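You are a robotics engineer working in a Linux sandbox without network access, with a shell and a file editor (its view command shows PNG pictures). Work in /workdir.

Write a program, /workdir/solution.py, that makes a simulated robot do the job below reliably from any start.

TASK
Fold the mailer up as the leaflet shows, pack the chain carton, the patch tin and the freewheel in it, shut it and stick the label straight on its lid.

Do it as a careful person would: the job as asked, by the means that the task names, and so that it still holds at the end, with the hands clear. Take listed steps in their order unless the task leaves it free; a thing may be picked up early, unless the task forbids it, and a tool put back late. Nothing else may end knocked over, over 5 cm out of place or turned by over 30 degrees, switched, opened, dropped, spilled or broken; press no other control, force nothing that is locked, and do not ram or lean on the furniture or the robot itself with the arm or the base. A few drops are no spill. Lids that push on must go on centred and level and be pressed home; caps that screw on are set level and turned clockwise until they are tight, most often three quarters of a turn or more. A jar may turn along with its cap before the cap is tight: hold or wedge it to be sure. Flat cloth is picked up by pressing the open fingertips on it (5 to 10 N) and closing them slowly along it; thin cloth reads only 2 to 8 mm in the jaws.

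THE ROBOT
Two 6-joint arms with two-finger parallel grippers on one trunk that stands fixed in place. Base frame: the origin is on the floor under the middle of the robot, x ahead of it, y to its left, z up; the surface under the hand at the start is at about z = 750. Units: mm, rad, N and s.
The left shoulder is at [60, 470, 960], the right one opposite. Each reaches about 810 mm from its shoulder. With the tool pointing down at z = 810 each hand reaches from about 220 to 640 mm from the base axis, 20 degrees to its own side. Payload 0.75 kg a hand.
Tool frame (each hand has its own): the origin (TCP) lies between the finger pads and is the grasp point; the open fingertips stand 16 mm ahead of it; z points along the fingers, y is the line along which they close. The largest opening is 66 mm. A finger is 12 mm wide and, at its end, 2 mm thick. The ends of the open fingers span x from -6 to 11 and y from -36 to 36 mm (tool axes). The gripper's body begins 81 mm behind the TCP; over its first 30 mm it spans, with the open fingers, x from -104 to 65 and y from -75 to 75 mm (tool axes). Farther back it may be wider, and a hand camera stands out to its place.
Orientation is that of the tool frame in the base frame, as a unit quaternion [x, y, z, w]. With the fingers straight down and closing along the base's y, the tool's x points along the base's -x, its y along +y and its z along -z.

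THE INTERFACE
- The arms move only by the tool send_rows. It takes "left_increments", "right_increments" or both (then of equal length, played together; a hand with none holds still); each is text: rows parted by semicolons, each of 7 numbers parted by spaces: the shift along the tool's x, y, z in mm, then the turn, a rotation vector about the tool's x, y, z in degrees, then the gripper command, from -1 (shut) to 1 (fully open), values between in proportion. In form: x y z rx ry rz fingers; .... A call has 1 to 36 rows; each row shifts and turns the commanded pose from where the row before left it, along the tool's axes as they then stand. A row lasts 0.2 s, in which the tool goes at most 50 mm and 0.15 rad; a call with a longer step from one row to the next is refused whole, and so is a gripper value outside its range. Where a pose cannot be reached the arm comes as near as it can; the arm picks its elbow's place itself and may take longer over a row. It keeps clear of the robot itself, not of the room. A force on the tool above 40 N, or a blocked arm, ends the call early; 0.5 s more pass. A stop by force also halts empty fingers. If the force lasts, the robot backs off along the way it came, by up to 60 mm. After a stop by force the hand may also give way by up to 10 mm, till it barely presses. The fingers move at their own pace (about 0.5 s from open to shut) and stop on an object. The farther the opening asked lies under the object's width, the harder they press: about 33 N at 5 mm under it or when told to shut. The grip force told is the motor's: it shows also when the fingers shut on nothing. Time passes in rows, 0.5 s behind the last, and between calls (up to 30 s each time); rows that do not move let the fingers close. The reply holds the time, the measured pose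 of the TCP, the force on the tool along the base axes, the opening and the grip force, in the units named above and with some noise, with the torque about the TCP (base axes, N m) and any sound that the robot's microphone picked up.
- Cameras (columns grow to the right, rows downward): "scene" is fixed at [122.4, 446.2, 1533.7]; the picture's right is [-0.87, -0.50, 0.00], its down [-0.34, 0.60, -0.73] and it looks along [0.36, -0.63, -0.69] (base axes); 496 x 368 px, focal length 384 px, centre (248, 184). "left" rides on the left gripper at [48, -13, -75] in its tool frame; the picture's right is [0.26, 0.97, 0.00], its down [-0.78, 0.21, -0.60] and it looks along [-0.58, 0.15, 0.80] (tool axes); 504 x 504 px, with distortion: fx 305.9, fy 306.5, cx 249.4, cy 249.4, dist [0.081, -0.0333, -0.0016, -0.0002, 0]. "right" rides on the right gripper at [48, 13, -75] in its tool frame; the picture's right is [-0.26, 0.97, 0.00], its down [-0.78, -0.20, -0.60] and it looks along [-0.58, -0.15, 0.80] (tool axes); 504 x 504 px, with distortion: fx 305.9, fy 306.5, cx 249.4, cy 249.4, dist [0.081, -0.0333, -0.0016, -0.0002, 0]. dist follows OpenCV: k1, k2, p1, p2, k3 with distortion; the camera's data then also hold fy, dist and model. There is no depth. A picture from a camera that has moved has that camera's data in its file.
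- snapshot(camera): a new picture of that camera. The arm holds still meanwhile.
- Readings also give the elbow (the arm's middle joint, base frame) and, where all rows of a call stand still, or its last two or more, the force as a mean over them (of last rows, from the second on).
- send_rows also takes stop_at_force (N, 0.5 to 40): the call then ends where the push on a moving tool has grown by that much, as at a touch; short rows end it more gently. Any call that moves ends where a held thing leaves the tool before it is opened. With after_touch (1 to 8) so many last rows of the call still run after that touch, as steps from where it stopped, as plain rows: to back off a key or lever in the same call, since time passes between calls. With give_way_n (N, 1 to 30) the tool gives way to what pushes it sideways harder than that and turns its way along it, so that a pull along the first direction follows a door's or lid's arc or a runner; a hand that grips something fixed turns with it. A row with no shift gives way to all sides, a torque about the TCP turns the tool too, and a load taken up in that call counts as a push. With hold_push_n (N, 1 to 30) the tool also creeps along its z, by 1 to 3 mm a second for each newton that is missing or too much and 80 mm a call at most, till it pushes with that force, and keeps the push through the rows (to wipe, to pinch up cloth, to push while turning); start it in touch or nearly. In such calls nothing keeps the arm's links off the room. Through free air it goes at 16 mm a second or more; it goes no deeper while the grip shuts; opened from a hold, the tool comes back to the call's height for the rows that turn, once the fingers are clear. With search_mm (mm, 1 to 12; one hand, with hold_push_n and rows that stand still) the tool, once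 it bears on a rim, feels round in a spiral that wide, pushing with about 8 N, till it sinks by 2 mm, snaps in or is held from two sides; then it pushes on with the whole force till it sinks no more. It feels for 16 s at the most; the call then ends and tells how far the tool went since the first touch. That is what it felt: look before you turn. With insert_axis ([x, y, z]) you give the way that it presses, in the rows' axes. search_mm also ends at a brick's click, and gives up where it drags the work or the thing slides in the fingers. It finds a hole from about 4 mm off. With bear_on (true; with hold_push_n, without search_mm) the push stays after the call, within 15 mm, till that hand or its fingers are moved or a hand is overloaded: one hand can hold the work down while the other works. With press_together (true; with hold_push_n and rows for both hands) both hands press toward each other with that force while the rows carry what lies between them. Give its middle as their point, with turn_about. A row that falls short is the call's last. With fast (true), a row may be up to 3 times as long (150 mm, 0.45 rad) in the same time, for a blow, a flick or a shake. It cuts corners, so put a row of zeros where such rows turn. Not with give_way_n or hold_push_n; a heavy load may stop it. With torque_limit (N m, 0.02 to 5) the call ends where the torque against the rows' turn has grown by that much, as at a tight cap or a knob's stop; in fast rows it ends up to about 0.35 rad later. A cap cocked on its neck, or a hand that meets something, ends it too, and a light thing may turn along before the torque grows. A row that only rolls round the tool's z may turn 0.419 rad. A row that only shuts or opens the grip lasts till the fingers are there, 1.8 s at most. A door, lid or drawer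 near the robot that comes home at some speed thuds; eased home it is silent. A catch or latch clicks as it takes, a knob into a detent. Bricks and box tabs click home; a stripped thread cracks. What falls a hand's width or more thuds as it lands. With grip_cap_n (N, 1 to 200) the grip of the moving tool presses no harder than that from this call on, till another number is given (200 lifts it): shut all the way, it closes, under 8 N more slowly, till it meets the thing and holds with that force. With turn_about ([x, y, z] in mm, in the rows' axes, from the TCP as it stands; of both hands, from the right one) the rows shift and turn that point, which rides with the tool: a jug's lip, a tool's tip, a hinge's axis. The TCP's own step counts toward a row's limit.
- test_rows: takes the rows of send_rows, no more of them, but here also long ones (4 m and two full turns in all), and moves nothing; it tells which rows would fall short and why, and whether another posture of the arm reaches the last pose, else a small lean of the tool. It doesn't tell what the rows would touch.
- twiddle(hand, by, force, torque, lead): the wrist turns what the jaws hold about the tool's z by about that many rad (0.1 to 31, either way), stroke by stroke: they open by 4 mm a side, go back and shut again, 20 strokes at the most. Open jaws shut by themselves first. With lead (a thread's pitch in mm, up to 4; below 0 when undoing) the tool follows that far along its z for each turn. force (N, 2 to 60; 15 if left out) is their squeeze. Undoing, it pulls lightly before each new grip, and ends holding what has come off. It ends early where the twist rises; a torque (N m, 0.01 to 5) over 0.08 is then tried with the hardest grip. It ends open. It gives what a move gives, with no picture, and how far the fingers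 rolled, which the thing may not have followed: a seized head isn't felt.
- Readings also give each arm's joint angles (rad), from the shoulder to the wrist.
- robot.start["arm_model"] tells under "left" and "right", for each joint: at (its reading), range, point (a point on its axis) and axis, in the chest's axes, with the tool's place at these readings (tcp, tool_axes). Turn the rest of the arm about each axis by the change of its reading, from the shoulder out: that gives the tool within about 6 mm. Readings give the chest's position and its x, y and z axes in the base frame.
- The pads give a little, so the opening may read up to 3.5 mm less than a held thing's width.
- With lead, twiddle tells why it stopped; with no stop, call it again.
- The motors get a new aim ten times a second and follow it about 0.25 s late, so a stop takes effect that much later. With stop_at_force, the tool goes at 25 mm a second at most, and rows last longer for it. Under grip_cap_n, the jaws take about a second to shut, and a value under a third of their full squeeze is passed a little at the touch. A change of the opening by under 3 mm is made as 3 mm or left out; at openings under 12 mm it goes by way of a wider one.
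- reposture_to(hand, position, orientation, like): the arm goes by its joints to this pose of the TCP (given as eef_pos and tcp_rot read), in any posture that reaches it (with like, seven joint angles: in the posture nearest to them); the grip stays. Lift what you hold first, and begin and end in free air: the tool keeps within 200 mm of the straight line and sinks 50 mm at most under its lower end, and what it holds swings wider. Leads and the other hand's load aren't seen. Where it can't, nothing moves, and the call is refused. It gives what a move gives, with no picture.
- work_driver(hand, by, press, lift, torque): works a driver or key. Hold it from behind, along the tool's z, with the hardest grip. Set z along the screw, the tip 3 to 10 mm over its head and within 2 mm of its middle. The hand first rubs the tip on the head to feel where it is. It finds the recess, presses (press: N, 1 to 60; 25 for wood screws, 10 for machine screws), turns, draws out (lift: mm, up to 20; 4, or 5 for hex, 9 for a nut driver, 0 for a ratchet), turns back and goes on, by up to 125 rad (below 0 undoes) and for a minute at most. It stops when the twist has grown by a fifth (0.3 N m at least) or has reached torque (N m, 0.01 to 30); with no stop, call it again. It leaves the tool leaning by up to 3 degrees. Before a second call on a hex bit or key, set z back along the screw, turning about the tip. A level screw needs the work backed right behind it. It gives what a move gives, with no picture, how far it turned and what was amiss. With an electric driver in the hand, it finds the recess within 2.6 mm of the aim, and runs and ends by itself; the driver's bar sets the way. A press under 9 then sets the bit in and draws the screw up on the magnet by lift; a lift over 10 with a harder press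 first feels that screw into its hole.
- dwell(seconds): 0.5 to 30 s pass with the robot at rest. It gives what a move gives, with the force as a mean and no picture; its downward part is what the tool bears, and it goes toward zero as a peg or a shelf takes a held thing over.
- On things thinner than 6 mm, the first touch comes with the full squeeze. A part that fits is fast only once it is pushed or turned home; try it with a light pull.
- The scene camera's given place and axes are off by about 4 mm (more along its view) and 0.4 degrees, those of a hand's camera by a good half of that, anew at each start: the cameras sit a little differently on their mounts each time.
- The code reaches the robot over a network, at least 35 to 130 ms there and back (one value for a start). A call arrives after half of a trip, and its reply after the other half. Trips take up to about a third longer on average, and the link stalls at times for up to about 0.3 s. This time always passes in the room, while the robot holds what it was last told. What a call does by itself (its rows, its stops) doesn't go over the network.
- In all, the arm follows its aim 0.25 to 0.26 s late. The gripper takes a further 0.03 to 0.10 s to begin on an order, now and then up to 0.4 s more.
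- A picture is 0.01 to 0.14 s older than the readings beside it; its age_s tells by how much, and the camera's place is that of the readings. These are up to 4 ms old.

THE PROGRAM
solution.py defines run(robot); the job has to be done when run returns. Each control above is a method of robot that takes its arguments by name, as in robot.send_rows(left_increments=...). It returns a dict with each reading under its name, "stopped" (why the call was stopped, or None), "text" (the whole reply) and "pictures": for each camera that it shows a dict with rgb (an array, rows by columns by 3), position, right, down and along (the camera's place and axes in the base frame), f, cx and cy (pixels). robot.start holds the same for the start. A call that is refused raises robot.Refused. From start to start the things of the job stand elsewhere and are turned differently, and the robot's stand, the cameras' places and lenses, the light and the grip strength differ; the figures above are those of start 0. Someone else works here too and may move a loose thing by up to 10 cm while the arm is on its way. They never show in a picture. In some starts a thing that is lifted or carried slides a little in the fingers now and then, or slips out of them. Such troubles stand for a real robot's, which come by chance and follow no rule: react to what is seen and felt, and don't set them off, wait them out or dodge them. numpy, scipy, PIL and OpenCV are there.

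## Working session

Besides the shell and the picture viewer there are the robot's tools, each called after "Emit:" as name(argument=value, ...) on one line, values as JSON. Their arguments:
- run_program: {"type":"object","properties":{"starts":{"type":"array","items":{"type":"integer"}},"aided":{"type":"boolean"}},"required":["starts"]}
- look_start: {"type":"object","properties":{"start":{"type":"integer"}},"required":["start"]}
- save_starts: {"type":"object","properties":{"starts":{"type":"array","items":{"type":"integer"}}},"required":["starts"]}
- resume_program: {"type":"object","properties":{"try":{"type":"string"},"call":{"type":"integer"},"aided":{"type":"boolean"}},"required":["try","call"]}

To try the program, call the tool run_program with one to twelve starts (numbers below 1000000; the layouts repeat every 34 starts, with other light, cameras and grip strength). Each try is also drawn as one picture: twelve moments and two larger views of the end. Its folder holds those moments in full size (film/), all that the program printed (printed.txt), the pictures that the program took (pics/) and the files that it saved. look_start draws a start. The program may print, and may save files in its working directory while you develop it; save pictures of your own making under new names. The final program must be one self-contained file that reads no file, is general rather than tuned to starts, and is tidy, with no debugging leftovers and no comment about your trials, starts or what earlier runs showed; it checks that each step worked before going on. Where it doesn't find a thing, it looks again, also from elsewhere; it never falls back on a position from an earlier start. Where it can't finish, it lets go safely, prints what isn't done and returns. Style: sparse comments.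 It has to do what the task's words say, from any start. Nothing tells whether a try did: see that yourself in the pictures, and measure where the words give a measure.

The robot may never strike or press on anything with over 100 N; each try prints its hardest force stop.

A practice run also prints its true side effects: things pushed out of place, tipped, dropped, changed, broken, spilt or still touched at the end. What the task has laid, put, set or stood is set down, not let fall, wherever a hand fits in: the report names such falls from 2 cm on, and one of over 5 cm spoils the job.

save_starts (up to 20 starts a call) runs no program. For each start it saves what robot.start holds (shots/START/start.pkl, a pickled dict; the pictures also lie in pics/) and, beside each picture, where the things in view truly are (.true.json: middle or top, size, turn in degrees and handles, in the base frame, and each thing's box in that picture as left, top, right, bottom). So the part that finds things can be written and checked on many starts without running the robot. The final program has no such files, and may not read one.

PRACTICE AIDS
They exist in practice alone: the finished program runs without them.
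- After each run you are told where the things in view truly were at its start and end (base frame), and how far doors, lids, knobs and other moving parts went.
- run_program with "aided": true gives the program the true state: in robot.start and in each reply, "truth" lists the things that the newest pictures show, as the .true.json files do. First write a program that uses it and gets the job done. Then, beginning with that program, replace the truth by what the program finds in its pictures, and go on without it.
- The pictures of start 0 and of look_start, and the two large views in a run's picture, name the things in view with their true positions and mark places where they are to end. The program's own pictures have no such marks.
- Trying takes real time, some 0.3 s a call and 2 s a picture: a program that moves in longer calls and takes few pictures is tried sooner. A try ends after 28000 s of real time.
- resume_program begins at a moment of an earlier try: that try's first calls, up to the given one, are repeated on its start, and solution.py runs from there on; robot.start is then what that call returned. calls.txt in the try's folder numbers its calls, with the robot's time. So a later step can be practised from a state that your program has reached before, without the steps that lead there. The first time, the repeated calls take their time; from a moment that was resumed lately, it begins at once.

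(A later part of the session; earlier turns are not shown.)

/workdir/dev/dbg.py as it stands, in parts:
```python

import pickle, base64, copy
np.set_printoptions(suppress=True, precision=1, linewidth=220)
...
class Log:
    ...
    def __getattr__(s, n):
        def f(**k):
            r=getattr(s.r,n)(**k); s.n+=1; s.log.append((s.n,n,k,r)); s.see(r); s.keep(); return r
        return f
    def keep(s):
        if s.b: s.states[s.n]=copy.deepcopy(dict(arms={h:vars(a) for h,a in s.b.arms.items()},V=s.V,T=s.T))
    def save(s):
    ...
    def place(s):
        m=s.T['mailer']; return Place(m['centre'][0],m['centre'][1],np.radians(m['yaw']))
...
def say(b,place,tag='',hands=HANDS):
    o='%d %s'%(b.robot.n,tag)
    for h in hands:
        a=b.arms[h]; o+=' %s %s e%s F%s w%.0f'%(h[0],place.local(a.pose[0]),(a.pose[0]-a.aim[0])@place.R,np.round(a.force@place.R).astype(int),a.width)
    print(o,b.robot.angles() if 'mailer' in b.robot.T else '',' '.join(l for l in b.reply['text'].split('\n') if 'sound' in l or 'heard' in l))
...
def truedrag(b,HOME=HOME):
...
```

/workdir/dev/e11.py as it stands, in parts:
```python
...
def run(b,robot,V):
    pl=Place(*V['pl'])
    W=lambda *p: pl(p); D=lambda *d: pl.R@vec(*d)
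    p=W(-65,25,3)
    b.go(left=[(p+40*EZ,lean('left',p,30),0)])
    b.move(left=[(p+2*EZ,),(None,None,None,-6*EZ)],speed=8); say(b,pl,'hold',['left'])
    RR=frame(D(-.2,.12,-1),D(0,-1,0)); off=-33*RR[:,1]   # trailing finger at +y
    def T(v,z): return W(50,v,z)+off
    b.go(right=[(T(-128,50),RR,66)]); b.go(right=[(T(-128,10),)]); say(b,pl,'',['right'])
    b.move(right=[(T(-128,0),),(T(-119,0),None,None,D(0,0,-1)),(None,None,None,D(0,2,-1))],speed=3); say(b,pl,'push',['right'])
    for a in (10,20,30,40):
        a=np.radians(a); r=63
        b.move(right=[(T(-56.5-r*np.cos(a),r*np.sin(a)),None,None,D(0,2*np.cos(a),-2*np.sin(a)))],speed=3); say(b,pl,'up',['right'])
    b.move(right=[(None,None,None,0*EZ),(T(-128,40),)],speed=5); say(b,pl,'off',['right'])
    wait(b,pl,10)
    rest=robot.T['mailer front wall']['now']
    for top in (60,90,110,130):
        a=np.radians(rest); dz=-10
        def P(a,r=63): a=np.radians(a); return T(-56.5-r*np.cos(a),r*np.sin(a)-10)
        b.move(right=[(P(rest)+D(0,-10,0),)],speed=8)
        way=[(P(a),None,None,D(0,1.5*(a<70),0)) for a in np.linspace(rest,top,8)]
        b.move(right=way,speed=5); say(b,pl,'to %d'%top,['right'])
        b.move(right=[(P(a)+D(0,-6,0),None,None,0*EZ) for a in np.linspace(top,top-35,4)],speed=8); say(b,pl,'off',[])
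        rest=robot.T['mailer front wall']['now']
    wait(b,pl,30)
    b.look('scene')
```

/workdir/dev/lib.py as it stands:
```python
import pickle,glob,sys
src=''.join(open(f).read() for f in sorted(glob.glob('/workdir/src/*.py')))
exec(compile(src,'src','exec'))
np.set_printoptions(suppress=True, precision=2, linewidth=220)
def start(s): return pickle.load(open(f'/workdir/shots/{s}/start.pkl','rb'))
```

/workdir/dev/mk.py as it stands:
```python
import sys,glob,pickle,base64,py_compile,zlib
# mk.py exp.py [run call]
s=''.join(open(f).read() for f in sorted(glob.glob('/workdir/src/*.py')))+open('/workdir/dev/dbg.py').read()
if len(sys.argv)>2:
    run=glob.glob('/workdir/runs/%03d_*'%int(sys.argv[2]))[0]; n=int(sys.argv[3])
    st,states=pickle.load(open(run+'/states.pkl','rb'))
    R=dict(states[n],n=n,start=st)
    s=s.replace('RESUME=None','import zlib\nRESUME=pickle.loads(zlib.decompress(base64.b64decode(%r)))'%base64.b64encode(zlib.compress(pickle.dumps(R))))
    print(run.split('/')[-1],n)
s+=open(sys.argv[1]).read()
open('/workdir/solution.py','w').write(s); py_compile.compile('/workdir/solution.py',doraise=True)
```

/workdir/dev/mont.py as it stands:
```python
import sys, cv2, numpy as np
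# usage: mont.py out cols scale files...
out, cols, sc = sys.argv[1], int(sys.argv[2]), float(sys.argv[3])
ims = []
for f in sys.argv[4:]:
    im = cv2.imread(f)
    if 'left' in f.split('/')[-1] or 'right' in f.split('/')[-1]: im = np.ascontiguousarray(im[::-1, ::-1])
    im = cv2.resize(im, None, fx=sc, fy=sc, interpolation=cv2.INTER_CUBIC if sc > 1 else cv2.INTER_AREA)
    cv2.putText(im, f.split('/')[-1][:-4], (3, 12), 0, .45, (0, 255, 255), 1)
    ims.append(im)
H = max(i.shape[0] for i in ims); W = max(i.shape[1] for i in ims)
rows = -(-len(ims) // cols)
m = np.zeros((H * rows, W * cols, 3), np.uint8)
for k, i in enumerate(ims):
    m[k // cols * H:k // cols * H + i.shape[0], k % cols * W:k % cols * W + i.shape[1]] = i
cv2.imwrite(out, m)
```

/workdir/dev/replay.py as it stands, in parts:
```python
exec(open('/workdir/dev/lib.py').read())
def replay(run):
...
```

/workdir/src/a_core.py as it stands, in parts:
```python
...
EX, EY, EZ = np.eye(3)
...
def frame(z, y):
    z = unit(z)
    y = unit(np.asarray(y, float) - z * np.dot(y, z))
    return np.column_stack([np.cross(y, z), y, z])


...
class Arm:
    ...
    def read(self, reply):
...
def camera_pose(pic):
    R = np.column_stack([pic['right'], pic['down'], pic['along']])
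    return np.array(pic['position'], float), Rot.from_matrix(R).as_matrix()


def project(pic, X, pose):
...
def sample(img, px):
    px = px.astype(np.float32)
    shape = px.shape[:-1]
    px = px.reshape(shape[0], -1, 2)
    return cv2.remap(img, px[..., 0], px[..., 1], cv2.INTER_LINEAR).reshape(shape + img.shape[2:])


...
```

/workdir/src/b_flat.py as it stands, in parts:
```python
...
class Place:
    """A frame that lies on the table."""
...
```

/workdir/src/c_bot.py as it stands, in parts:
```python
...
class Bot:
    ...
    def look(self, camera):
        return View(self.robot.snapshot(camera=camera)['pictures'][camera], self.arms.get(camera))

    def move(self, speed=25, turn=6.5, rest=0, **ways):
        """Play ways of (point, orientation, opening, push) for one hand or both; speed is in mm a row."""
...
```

Emit:
run_program(starts=[19], aided=true)

```text
start 19: the program ran to its end; ended at 5 s after 38 calls; force stops 0; side effects: none; picture: runs/020_start19/film.png
truly, at the start (base frame, mm): mailer middle [372.0, -137.0, 751.0], turned -95.0 degrees; chain carton middle [560.0, 206.0, 759.0], turned 68.0 degrees; mailer inside top [376.0, -137.0, 753.0], turned -95.0 degrees; patch tin middle [429.0, 210.0, 758.0], turned 79.0 degrees; freewheel middle [348.0, 291.0, 758.0], turned 173.0 degrees; mailer left inner wall middle [390.0, 56.0, 751.0], turned to 0.0 degrees (shut 90.0, open 0.0); mailer left wall top middle [387.0, 22.0, 751.0], turned to 0.0 degrees (shut 90.0, open 0.0); mailer left outer wall middle [383.0, -13.0, 751.0], turned to -0.0 degrees (shut 90.0, open 0.0); mailer left front ear middle [296.0, -14.0, 751.0], turned to -0.0 degrees (shut 90.0, open 0.0); mailer front wall middle [284.0, -129.0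, 751.0], turned to 0.0 degrees (shut 90.0, open 0.0); mailer right front ear middle [275.0, -243.0, 751.0], turned to -0.0 degrees (shut 90.0, open 0.0); mailer left back ear middle [469.0, -31.0, 751.0], turned to 0.0 degrees (shut 90.0, open 0.0); mailer right outer wall middle [360.0, -261.0, 751.0], turned to -0.0 degrees (shut 90.0, open 0.0); mailer back wall middle [460.0, -145.0, 751.0], turned to -0.0 degrees (shut 90.0, open 0.0); mailer right wall top middle [357.0, -296.0, 751.0], turned to 0.0 degrees (shut 90.0, open 0.0); mailer right back ear middle [447.0, -260.0, 751.0], turned to 0.0 degrees (shut 90.0, open 0.0)
truly, at the end (base frame, mm): mailer middle [372.0, -137.0, 751.0], turned -95.0 degrees; chain carton middle [560.0, 206.0, 759.0], turned 68.0 degrees; mailer inside top [376.0, -137.0, 753.0], turned -95.0 degrees; patch tin middle [429.0, 210.0, 758.0], turned 79.0 degrees; freewheel middle [348.0, 291.0, 758.0], turned 173.0 degrees; label middle [484.0, -493.0, 825.0], turned -111.0 degrees; mailer right inner wall middle [354.0, -330.0, 751.0], turned to 0.0 degrees (shut 90.0, open 0.0); mailer right wall top middle [357.0, -296.0, 751.0], turned to 0.0 degrees (shut 90.0, open 0.0); mailer right outer wall middle [360.0, -261.0, 751.0], turned to -0.0 degrees (shut 90.0, open 0.0); mailer right back ear middle [447.0, -260.0, 751.0], turned to 0.0 degrees (shut 90.0, open 0.0); mailer right front ear middle [275.0, -243.0, 751.0], turned to -0.0 degrees (shut 90.0, open 0.0); label feeder middle [522.0, -508.0, 787.0], turned -111.0 degrees; mailer right lid wing middle [536.0, -258.0, 751.0], turned to 0.0 degrees (shut 90.0, open 0.0); mailer back wall middle [460.0, -145.0, 751.0], turned to -0.0 degrees (shut 90.0, open 0.0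); mailer front wall middle [284.0, -129.0, 751.0], turned to 0.0 degrees (shut 90.0, open 0.0); mailer lid middle [546.0, -153.0, 751.0], turned to -0.0 degrees (shut 90.0, open 0.0)
truly, parts that move: mailer left inner wall turns from 90 (shut) to 0 (open) degrees: 0 at the start, 0 to 0 on the way, 0 at the end; mailer left wall top turns from 90 (shut) to 0 (open) degrees: 0 at the start, 0 to 0 on the way, 0 at the end; mailer left outer wall turns from 90 (shut) to 0 (open) degrees: -0 at the start, -0 to -0 on the way, -0 at the end; mailer left front ear turns from 90 (shut) to 0 (open) degrees: -0 at the start, -0 to -0 on the way, -0 at the end; mailer front wall turns from 90 (shut) to 0 (open) degrees: 0 at the start, 0 to 0 on the way, 0 at the end; mailer right front ear turns from 90 (shut) to 0 (open) degrees: -0 at the start, -0 to -0 on the way, -0 at the end; mailer left back ear turns from 90 (shut) to 0 (open) degrees: 0 at the start, 0 to 0 on the way, 0 at the end; mailer right outer wall turns from 90 (shut) to 0 (open) degrees: -0 at the start, -0 to -0 on the way, -0 at the end
camslab (0, 0) (array([ 199., -100.,  750.]), "e robot's body")
camslab (0.2, 0) (array([ 244., -100.,  750.]), "e robot's body")
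camslab (0.4, 0) (array([ 267., -100.,  750.]), "e robot's body")
camslab (0, 0.3) (array([ 199., -100.,  750.]), "e robot's body")
camslab (0, 0.6) (array([ 225., -100.,  750.]), "e robot's body")
camslab (0, 1) (array([ 235., -100.,  750.]), "e robot's body")
camslab (-0.2, 0.3) (array([ 189., -100.,  750.]), "e robot's body")
rail (0, 0) (array([ 236., -100.,  750.]), "e robot's body")
rail (0.2, 0) (array([ 267., -100.,  750.]), "e robot's body")
rail (0.4, 0) (array([ 355., -100.,  750.]), ' the shoulder)')
rail (0, 0.3) (array([ 248., -100.,  750.]), "e robot's body")
rail (0, 0.6) (array([ 250., -100.,  750.]), "e robot's body")
rail (0, 1) (array([ 250., -100.,  750.]), "e robot's body")
rail (-0.2, 0.3) (array([ 222., -100.,  750.]), "e robot's body")
diag (0, 0) (array([ 232., -100.,  750.]), "e robot's body")
diag (0.2, 0) (array([ 252., -100.,  750.]), "e robot's body")
diag (0.4, 0) (array([ 270., -100.,  750.]), "e robot's body")
diag (0, 0.3) (array([ 237., -100.,  750.]), "e robot's body")
diag (0, 0.6) (array([ 239., -100.,  750.]), "e robot's body")
diag (0, 1) (array([ 242., -100.,  750.]), "e robot's body")
diag (-0.2, 0.3) (array([ 219., -100.,  750.]), "e robot's body")
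d405slab (0, 0) (array([ 400., -150.,  850.]), ' the shoulder)')
d405slab (0.2, 0) (array([ 406., -150.,  850.]), ' the shoulder)')
d405slab (0.4, 0) (array([ 412., -150.,  850.]), ' the shoulder)')
d405slab (0, 0.3) (array([ 207., -100.,  750.]), "e robot's body")
d405slab (0, 0.6) (array([ 443., -100.,  750.]), ' the shoulder)')
d405slab (0, 1) (array([ 380., -150.,  850.]), ' the shoulder)')
d405slab (-0.2, 0.3) (array([ 196., -100.,  750.]), "e robot's body")
rail z (array([ 235., -100.,  760.]), "e robot's body")
rail z (array([ 234., -100.,  770.]), "e robot's body")
rail z (array([ 231., -100.,  780.]), "e robot's body")
rail z (array([ 226., -100.,  790.]), "e robot's body")
rail z (array([ 218., -100.,  810.]), "e robot's body")
rail z (array([ 200., -100.,  830.]), "e robot's body")
rail z free
rail open (array([ 222., -100.,  800.]), "e robot's body")
down (array([ 120., -150.,  832.]), "e robot's body")
```

```bash
cd /workdir && python3 - <<'E'
s=open('/workdir/dev/dbg.py').read()
s=s.replace('''        def f(**k):
''','''        def f(**k):
            if n=='send_rows' and CHECK:
                t=s.r.test_rows(**{a:v for a,v in k.items() if a.endswith('increments')})['text']; s.n+=1
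                if 'every row' not in t: print('!!',s.n+1,re.sub(r'(row \\d+), [\\d, ]*',r'\\1.. ',t)[:170])
''')
s=s.replace("import pickle, base64, copy","import pickle, base64, copy, re\nCHECK=True")
open('/workdir/dev/dbg.py','w').write(s)
E
sed -i 's/RR=frame(D(-.2,.12,-1),D(0,-1,0))/RR=frame(D(-.15,0,-1),D(0,-1,0))/' dev/e11.py; python3 dev/mk.py dev/e11.py 17 47
```

```text
017_start19 47
```

Emit:
resume_program(try="017_start19", call=47, aided=true)

```text
start 19: the program ran to its end; ended at 198 s after 49 calls; force stops 0; side effects: spares box is still touched; picture: runs/021_start19/film.png
truly, at the start (base frame, mm): mailer middle [372.0, -137.0, 751.0], turned -95.0 degrees; chain carton middle [560.0, 206.0, 759.0], turned 68.0 degrees; mailer inside top [376.0, -137.0, 753.0], turned -95.0 degrees; patch tin middle [429.0, 210.0, 758.0], turned 79.0 degrees; freewheel middle [348.0, 291.0, 758.0], turned 173.0 degrees; mailer left inner wall middle [390.0, 56.0, 751.0], turned to 0.0 degrees (shut 90.0, open 0.0); mailer left wall top middle [387.0, 22.0, 751.0], turned to 0.0 degrees (shut 90.0, open 0.0); mailer left outer wall middle [383.0, -13.0, 751.0], turned to -0.0 degrees (shut 90.0, open 0.0); mailer left front ear middle [296.0, -14.0, 751.0], turned to -0.0 degrees (shut 90.0, open 0.0); mailer front wall middle [284.0, -129.0, 751.0], turned to 0.0 degrees (shut 90.0, open 0.0); mailer right front ear middle [275.0, -243.0, 751.0], turned to -0.0 degrees (shut 90.0, open 0.0); mailer left back ear middle [469.0, -31.0, 751.0], turned to 0.0 degrees (shut 90.0, open 0.0); mailer right outer wall middle [360.0, -261.0, 751.0], turned to -0.0 degrees (shut 90.0, open 0.0); mailer back wall middle [460.0, -145.0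, 751.0], turned to -0.0 degrees (shut 90.0, open 0.0); mailer right wall top middle [357.0, -296.0, 751.0], turned to 0.0 degrees (shut 90.0, open 0.0); mailer right back ear middle [447.0, -260.0, 751.0], turned to 0.0 degrees (shut 90.0, open 0.0)
truly, at the end (base frame, mm): mailer middle [358.0, -31.0, 751.0], turned -91.0 degrees; chain carton middle [560.0, 206.0, 759.0], turned 68.0 degrees; mailer inside top [362.0, -31.0, 753.0], turned -91.0 degrees; patch tin middle [432.0, 223.0, 758.0], turned 70.0 degrees; freewheel middle [348.0, 291.0, 758.0], turned 173.0 degrees; mailer left outer wall middle [360.0, 94.0, 751.0], turned to 0.0 degrees (shut 90.0, open 0.0); mailer left back ear middle [447.0, 82.0, 752.0], turned to 0.0 degrees (shut 90.0, open 0.0); mailer left wall top middle [361.0, 129.0, 752.0], turned to 0.3 degrees (shut 90.0, open 0.0); mailer back wall middle [446.0, -33.0, 751.0], turned to 0.0 degrees (shut 90.0, open 0.0); mailer front wall middle [271.0, -30.0, 752.0], turned to 0.1 degrees (shut 90.0, open 0.0); mailer right outer wall middle [356.0, -156.0, 752.0], turned to 0.4 degrees (shut 90.0, open 0.0); mailer right front ear middle [270.0, -145.0, 752.0], turned to 0.0 degrees (shut 90.0, open 0.0); mailer left front ear middle [274.0, 85.0, 752.0], turned to 0.0 degrees (shut 90.0, open 0.0); mailer left inner wall middle [362.0, 163.0, 752.0], turned to 0.1 degrees (shut 90.0, open 0.0); mailer left lid wing middle [535.0, 71.0, 752.0], turned to 0.0 degrees (shut 90.0, open 0.0); mailer right inner wall middle [355.0, -225.0, 752.0], turned to -0.0 degrees (shut 90.0, open 0.0)
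truly, parts that move: mailer left inner wall turns from 90 (shut) to 0 (open) degrees: 0 at the start, 0 to 0.1 on the way, 0.1 at the end; mailer left wall top turns from 90 (shut) to 0 (open) degrees: 0 at the start, 0 to 0.3 on the way, 0.3 at the end; mailer left outer wall turns from 90 (shut) to 0 (open) degrees: -0 at the start, -0 to -0 on the way, 0 at the end; mailer left front ear turns from 90 (shut) to 0 (open) degrees: -0 at the start, -0 to 0.1 on the way, 0 at the end; mailer front wall turns from 90 (shut) to 0 (open) degrees: 0 at the start, 0 to 0.1 on the way, 0.1 at the end; mailer right front ear turns from 90 (shut) to 0 (open) degrees: -0 at the start, -0 to -0 on the way, 0 at the end; mailer left back ear turns from 90 (shut) to 0 (open) degrees: 0 at the start, 0 to 0 on the way, 0 at the end; mailer right outer wall turns from 90 (shut) to 0 (open) degrees: -0 at the start, -0 to 0.5 on the way, 0.4 at the end
51 hold l [-64.7  25.2   5.4] e[0.3 0.2 0.4] F[-4 -3  8] w0 [356 -32 751 y-91 t0]  
55  r [ 51.2 -94.9  13.1] e[1.2 0.1 3.1] F[-2  1  3] w66 [356 -32 751 y-91 t0]  
57 push r [ 48.3 -84.9   3.6] e[-1.8  1.1  3.6] F[ 4 -3  4] w66 [356 -32 751 y-91 t0]  
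59 up r [ 48.1 -81.4  11.6] e[-1.9  4.1  0.7] F[ 0 -1 -6] w66 [356 -32 751 y-91 t0]  
61 up r [ 49.4 -78.5  23.1] e[-0.6  4.2  1.6] F[-3  2 -5] w66 [356 -32 751 y-91 t0]  
63 up r [ 49.7 -75.   31.9] e[-0.3  3.1  0.4] F[ 0 -1 -6] w66 [356 -32 751 y-91 t0]  
65 up r [ 50.  -69.4  39.6] e[ 0.   2.3 -0.9] F[ 0  0 -6] w66 [356 -32 751 y-91 t0]  
67 off r [ 50.  -94.5  40. ] e[-0.   0.5  0. ] F[-8  5 -3] w66 [356 -32 751 y-91 t0]  
68 wait [356 -32 751 y-91 t0]  
72 to 60 r [ 50.2 -51.4  45.5] e[0.2 3.6 0.9] F[ 0  0 -6] w66 [357 -31 751 y-91 t0]  
74 off [357 -31 751 y-91 t0]  
78 to 90 r [ 47.6 -23.5  56. ] e[-2.4  0.   3. ] F[ 7 -6  2] w66 [358 -31 751 y-91 t0]  
80 off [358 -31 751 y-91 t0]  
84 to 110 r [48.9 -2.5 51.4] e[-1.1 -0.5  2.2] F[ 8 -6  1] w66 [358 -31 751 y-91 t0]  
86 off [358 -31 751 y-91 t0]  
92 to 130 r [40.3 15.9 50.7] e[-9.7 -1.1 12.4] F[ 8 -9  9] w66 [358 -31 751 y-91 t0]  
94 off [358 -31 751 y-91 t0]  
95 wait [358 -31 751 y-91 t0]
```

```bash
cd /workdir && cat >> dev/dbg.py <<'E'
def here(b):
    t=b.robot.place().xyt; return Place(*(t+b.robot.V.get('d',0)))
E
python3 - <<'E'
s=open('/workdir/dev/e11.py').read()
s=s.replace("    pl=Place(*V['pl'])\n","    V['d']=V['pl']-robot.place().xyt\n    truedrag(b,Place(385,-30,-np.pi/2)); pl=here(b); print('READY',robot.n)\n")
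s=s.replace("RR=frame(D(-.15,0,-1),D(0,-1,0))","RR=frame(D(-.2,0.12,-1),D(0,-1,0))")
s=s.replace("    for top in (60,90,110,130):","    if rest<3: return\n    for top in (60,90,110,130):")
open('/workdir/dev/e11.py','w').write(s)
E
python3 dev/mk.py dev/e11.py 17 47
```

```text
017_start19 47
```

Emit:
resume_program(try="017_start19", call=47, aided=true)

```text
start 19: the program ran to its end; ended at 138 s after 33 calls; force stops 0; side effects: spares box is still touched; picture: runs/022_start19/film.png
truly, at the start (base frame, mm): mailer middle [372.0, -137.0, 751.0], turned -95.0 degrees; chain carton middle [560.0, 206.0, 759.0], turned 68.0 degrees; mailer inside top [376.0, -137.0, 753.0], turned -95.0 degrees; patch tin middle [429.0, 210.0, 758.0], turned 79.0 degrees; freewheel middle [348.0, 291.0, 758.0], turned 173.0 degrees; mailer left inner wall middle [390.0, 56.0, 751.0], turned to 0.0 degrees (shut 90.0, open 0.0); mailer left wall top middle [387.0, 22.0, 751.0], turned to 0.0 degrees (shut 90.0, open 0.0); mailer left outer wall middle [383.0, -13.0, 751.0], turned to -0.0 degrees (shut 90.0, open 0.0); mailer left front ear middle [296.0, -14.0, 751.0], turned to -0.0 degrees (shut 90.0, open 0.0); mailer front wall middle [284.0, -129.0, 751.0], turned to 0.0 degrees (shut 90.0, open 0.0); mailer right front ear middle [275.0, -243.0, 751.0], turned to -0.0 degrees (shut 90.0, open 0.0); mailer left back ear middle [469.0, -31.0, 751.0], turned to 0.0 degrees (shut 90.0, open 0.0); mailer right outer wall middle [360.0, -261.0, 751.0], turned to -0.0 degrees (shut 90.0, open 0.0); mailer back wall middle [460.0, -145.0, 751.0], turned to -0.0 degrees (shut 90.0, open 0.0); mailer right wall top middle [357.0, -296.0, 751.0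], turned to 0.0 degrees (shut 90.0, open 0.0); mailer right back ear middle [447.0, -260.0, 751.0], turned to 0.0 degrees (shut 90.0, open 0.0)
truly, at the end (base frame, mm): mailer middle [381.0, -32.0, 751.0], turned -91.0 degrees; chain carton middle [560.0, 206.0, 759.0], turned 68.0 degrees; mailer inside top [385.0, -32.0, 753.0], turned -91.0 degrees; patch tin middle [435.0, 229.0, 758.0], turned 73.0 degrees; freewheel middle [348.0, 291.0, 758.0], turned 173.0 degrees; label middle [484.0, -493.0, 825.0], turned -111.0 degrees; mailer left outer wall middle [382.0, 93.0, 751.0], turned to 0.0 degrees (shut 90.0, open 0.0); mailer front wall middle [294.0, -32.0, 752.0], turned to 0.2 degrees (shut 90.0, open 0.0); mailer left back ear middle [469.0, 82.0, 752.0], turned to 0.0 degrees (shut 90.0, open 0.0); mailer right front ear middle [294.0, -147.0, 752.0], turned to 0.0 degrees (shut 90.0, open 0.0); mailer left wall top middle [383.0, 127.0, 752.0], turned to 0.3 degrees (shut 90.0, open 0.0); mailer back wall middle [470.0, -33.0, 751.0], turned to 0.0 degrees (shut 90.0, open 0.0); mailer left front ear middle [296.0, 83.0, 752.0], turned to 0.0 degrees (shut 90.0, open 0.0); mailer left inner wall middle [383.0, 162.0, 752.0], turned to 0.1 degrees (shut 90.0, open 0.0); mailer right outer wall middle [380.0, -157.0, 752.0], turned to -0.0 degrees (shut 90.0, open 0.0); mailer left lid wing middle [557.0, 71.0, 752.0], turned to 0.0 degrees (shut 90.0, open 0.0)
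truly, parts that move: mailer left inner wall turns from 90 (shut) to 0 (open) degrees: 0 at the start, 0 to 0.1 on the way, 0.1 at the end; mailer left wall top turns from 90 (shut) to 0 (open) degrees: 0 at the start, 0 to 0.3 on the way, 0.3 at the end; mailer left outer wall turns from 90 (shut) to 0 (open) degrees: -0 at the start, -0 to -0 on the way, 0 at the end; mailer left front ear turns from 90 (shut) to 0 (open) degrees: -0 at the start, -0 to -0 on the way, 0 at the end; mailer front wall turns from 90 (shut) to 0 (open) degrees: 0 at the start, 0 to 0.2 on the way, 0.2 at the end; mailer right front ear turns from 90 (shut) to 0 (open) degrees: -0 at the start, -0 to -0 on the way, 0 at the end; mailer left back ear turns from 90 (shut) to 0 (open) degrees: 0 at the start, 0 to 0 on the way, 0 at the end; mailer right outer wall turns from 90 (shut) to 0 (open) degrees: -0 at the start, -0 to -0 on the way, -0 at the end
53 press l [-136.3   16.2    4.8] e[-1.3 -3.8  0.8] F[-1  1 11] w0 r [124.6  20.    5.6] e[-0.4 -0.   1.6] F[ 1  3 10] w0 [355 -31 751 y-91 t0]  
55 drag l [-134.7   13.8    4.5] e[ 0.3 -6.2  0.5] F[ -7 -10  10] w0 r [122.9  16.8   5.4] e[-2.1 -3.2  1.4] F[ 6 -8 10] w0 [378 -31 752 y-91 t0]  
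READY 59
63 hold l [-64.   23.9   5.5] e[ 1.  -1.1  0.5] F[-6 -6 10] w0 [380 -32 751 y-91 t0]  
67  r [ 51.6 -95.4  12.7] e[ 0.9 -0.1 -1.1] F[0 0 3] w66 [381 -32 751 y-91 t0]  
69 push r [ 50.3 -84.3   5.7] e[-0.5  1.9  1.9] F[ 8 -5  2] w66 [381 -32 751 y-91 t0]  
71 up r [ 49.8 -82.3  15.9] e[-0.9  3.4  1.2] F[ 0  0 -6] w66 [381 -32 751 y-90 t0]  
73 up r [ 51.4 -80.3  26.3] e[0.6 2.6 1. ] F[-1 -1 -6] w66 [381 -32 751 y-90 t0]  
75 up r [ 51.3 -75.5  34.8] e[ 0.6  2.8 -0.5] F[-1 -1 -6] w66 [381 -32 751 y-90 t0]  
77 up r [ 52.5 -69.2  43.6] e[ 1.8  2.8 -0.7] F[ 0  0 -6] w66 [381 -32 751 y-90 t0]  
79 off r [ 51.5 -93.3  43.6] e[ 0.7  1.9 -0.2] F[-8  5 -4] w66 [381 -32 751 y-90 t0]  
80 wait [381 -32 751 y-91 t0]
```

```bash
cd /workdir && python3 - <<'E'
s=open('/workdir/dev/e11.py').read()
s=s.replace("    V['d']=V['pl']-robot.place().xyt\n    truedrag(b,Place(385,-30,-np.pi/2)); pl=here(b); print('READY',robot.n)\n","    pl=here(b)\n")
s=s.replace("    RR=frame","    pl=here(b)\n    RR=frame")
s=s.replace("b.move(right=[(T(-128,0),),(T(-119,0),None,None,D(0,0,-1)),(None,None,None,D(0,2,-1))],speed=3); say(b,pl,'push',['right'])",
"""b.move(right=[(T(-126,0),),(None,None,None,-4*EZ)],speed=3); say(b,pl,'down',['right'])
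    b.move(right=[(T(-119,0),None,None,D(0,2,-4)),(None,None,None,D(0,4,-3))],speed=3); say(b,pl,'push',['right']); b.look('right')""")
s=s.replace("D(0,2*np.cos(a),-2*np.sin(a))","D(0,3*np.cos(a),-3*np.sin(a))")
open('/workdir/dev/e11.py','w').write(s)
E
python3 dev/mk.py dev/e11.py 22 59
```

```text
022_start19 59
```

Emit:
resume_program(try="022_start19", call=59, aided=true)

```text
start 19: the program ran to its end; ended at 139 s after 24 calls; force stops 0; side effects: spares box is still touched; picture: runs/023_start19/film.png
truly, at the start (base frame, mm): mailer middle [372.0, -137.0, 751.0], turned -95.0 degrees; chain carton middle [560.0, 206.0, 759.0], turned 68.0 degrees; mailer inside top [376.0, -137.0, 753.0], turned -95.0 degrees; patch tin middle [429.0, 210.0, 758.0], turned 79.0 degrees; freewheel middle [348.0, 291.0, 758.0], turned 173.0 degrees; mailer left inner wall middle [390.0, 56.0, 751.0], turned to 0.0 degrees (shut 90.0, open 0.0); mailer left wall top middle [387.0, 22.0, 751.0], turned to 0.0 degrees (shut 90.0, open 0.0); mailer left outer wall middle [383.0, -13.0, 751.0], turned to -0.0 degrees (shut 90.0, open 0.0); mailer left front ear middle [296.0, -14.0, 751.0], turned to -0.0 degrees (shut 90.0, open 0.0); mailer front wall middle [284.0, -129.0, 751.0], turned to 0.0 degrees (shut 90.0, open 0.0); mailer right front ear middle [275.0, -243.0, 751.0], turned to -0.0 degrees (shut 90.0, open 0.0); mailer left back ear middle [469.0, -31.0, 751.0], turned to 0.0 degrees (shut 90.0, open 0.0); mailer right outer wall middle [360.0, -261.0, 751.0], turned to -0.0 degrees (shut 90.0, open 0.0); mailer back wall middle [460.0, -145.0, 751.0], turned to -0.0 degrees (shut 90.0, open 0.0); mailer right wall top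 middle [357.0, -296.0, 751.0], turned to 0.0 degrees (shut 90.0, open 0.0); mailer right back ear middle [447.0, -260.0, 751.0], turned to 0.0 degrees (shut 90.0, open 0.0)
truly, at the end (base frame, mm): mailer middle [383.0, -33.0, 751.0], turned -89.0 degrees; chain carton middle [560.0, 206.0, 759.0], turned 68.0 degrees; mailer inside top [387.0, -33.0, 753.0], turned -89.0 degrees; patch tin middle [435.0, 229.0, 758.0], turned 73.0 degrees; freewheel middle [348.0, 291.0, 758.0], turned 173.0 degrees; label middle [484.0, -493.0, 825.0], turned -111.0 degrees; mailer left outer wall middle [382.0, 92.0, 752.0], turned to 0.0 degrees (shut 90.0, open 0.0); mailer front wall middle [296.0, -34.0, 752.0], turned to 0.1 degrees (shut 90.0, open 0.0); mailer left back ear middle [469.0, 83.0, 752.0], turned to 0.0 degrees (shut 90.0, open 0.0); mailer right front ear middle [298.0, -149.0, 752.0], turned to 0.0 degrees (shut 90.0, open 0.0); mailer left wall top middle [381.0, 127.0, 752.0], turned to 0.3 degrees (shut 90.0, open 0.0); mailer back wall middle [471.0, -32.0, 751.0], turned to 0.0 degrees (shut 90.0, open 0.0); mailer left front ear middle [295.0, 81.0, 752.0], turned to 0.0 degrees (shut 90.0, open 0.0); mailer left inner wall middle [381.0, 161.0, 752.0], turned to 0.1 degrees (shut 90.0, open 0.0); mailer right outer wall middle [385.0, -158.0, 752.0], turned to 0.0 degrees (shut 90.0, open 0.0); mailer left lid wing middle [557.0, 74.0, 752.0], turned to 0.0 degrees (shut 90.0, open 0.0)
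truly, parts that move: mailer left inner wall turns from 90 (shut) to 0 (open) degrees: 0 at the start, 0 to 0.1 on the way, 0.1 at the end; mailer left wall top turns from 90 (shut) to 0 (open) degrees: 0 at the start, 0 to 0.3 on the way, 0.3 at the end; mailer left outer wall turns from 90 (shut) to 0 (open) degrees: -0 at the start, -0 to -0 on the way, 0 at the end; mailer left front ear turns from 90 (shut) to 0 (open) degrees: -0 at the start, -0 to -0 on the way, 0 at the end; mailer front wall turns from 90 (shut) to 0 (open) degrees: 0 at the start, 0 to 0.1 on the way, 0.1 at the end; mailer right front ear turns from 90 (shut) to 0 (open) degrees: -0 at the start, -0 to -0 on the way, 0 at the end; mailer left back ear turns from 90 (shut) to 0 (open) degrees: 0 at the start, 0 to 0 on the way, 0 at the end; mailer right outer wall turns from 90 (shut) to 0 (open) degrees: -0 at the start, -0 to -0 on the way, 0 at the end
63 hold l [-63.2  24.3   5.5] e[ 1.8 -0.7  0.5] F[-3 -3  9] w0 [381 -32 751 y-91 t0]  
67  r [ 50.1 -94.7  13.1] e[-0.6  0.5 -0.6] F[-2  2  3] w66 [381 -32 751 y-91 t0]  
69 down r [ 50.7 -92.2   5. ] e[-0.1  1.   1.2] F[ 1 -1  6] w66 [381 -32 751 y-91 t0]  
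71 push r [ 51.7 -84.    4.8] e[1.  2.2 1. ] F[ 7 -6  3] w66 [382 -33 751 y-90 t0]  
74 up r [ 52.9 -81.1  15.8] e[2.1 4.7 1.1] F[ 0 -1 -6] w66 [383 -33 751 y-89 t0]  
76 up r [ 53.7 -79.   24.4] e[ 3.   3.9 -0.9] F[-1 -1 -6] w66 [383 -33 751 y-89 t0]  
78 up r [ 53.5 -73.5  34.8] e[ 2.8  4.8 -0.4] F[ 0 -1 -6] w66 [383 -33 751 y-89 t0]  
80 up r [ 53.5 -68.8  42.8] e[ 2.7  3.2 -1.5] F[-1 -1 -6] w66 [383 -33 751 y-89 t0]  
82 off r [ 53.1 -94.8  43.4] e[ 2.4  0.5 -0.4] F[-9  5 -4] w66 [383 -33 751 y-89 t0]  
83 wait [383 -33 751 y-89 t0]
```

```bash
cd /workdir && cat > dev/last.sh <<'E'
#!/bin/sh
# last.sh n cols scale : montage of the last n pictures of the newest run
cd /workdir; r=$(ls -dt runs/*/ | head -1); python3 dev/mont.py tmp/m.png ${2:-3} ${3:-1} $(ls $r/pics/*.png | tail -$1)
E
chmod +x dev/last.sh; dev/last.sh 1 1 1.6
```

```text
(no output)
```

View /workdir/tmp/m.png

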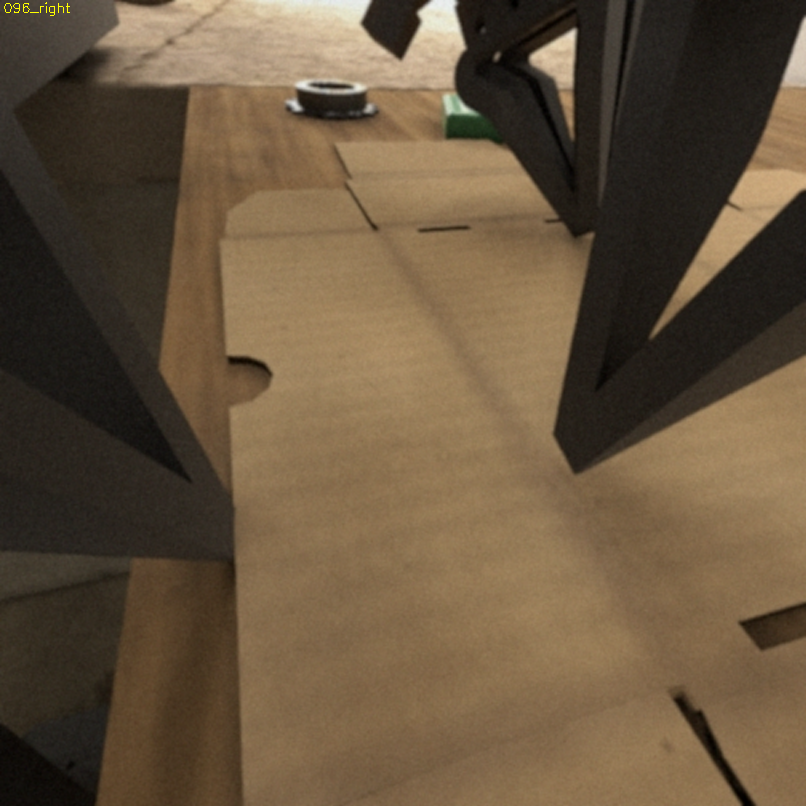

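```bash
cd /workdir && cat > tmp/a.py <<'E'
exec(open('/workdir/dev/lib.py').read())
res=5.
xs=np.arange(950,0,-res); ys=np.arange(650,-850,-res)
X=np.stack([*np.meshgrid(xs,ys,indexing='ij'),np.full((len(xs),len(ys)),750.)],-1)
ims=[]
for s in range(0,34):
    st=start(s); pic=st['pictures']['scene']; im=sample(pic['rgb'],project(pic,X,camera_pose(pic))).copy()
    for x in (175,380,670): cv2.line(im,(0,int((950-x)/res)),(999,int((950-x)/res)),(0,255,255),1)
    for y in (0,400): cv2.line(im,(int((650-y)/res),0),(int((650-y)/res),999),(0,255,255),1)
    cv2.putText(im,str(s),(3,15),0,.5,(255,0,0),2); ims.append(im)
ims+=[ims[0]*0]*2
cv2.imwrite('tmp/m.png',np.vstack([np.hstack(ims[i:i+6]) for i in range(0,36,6)])[...,::-1])
E
python3 tmp/a.py
```

```text
(no output)
```

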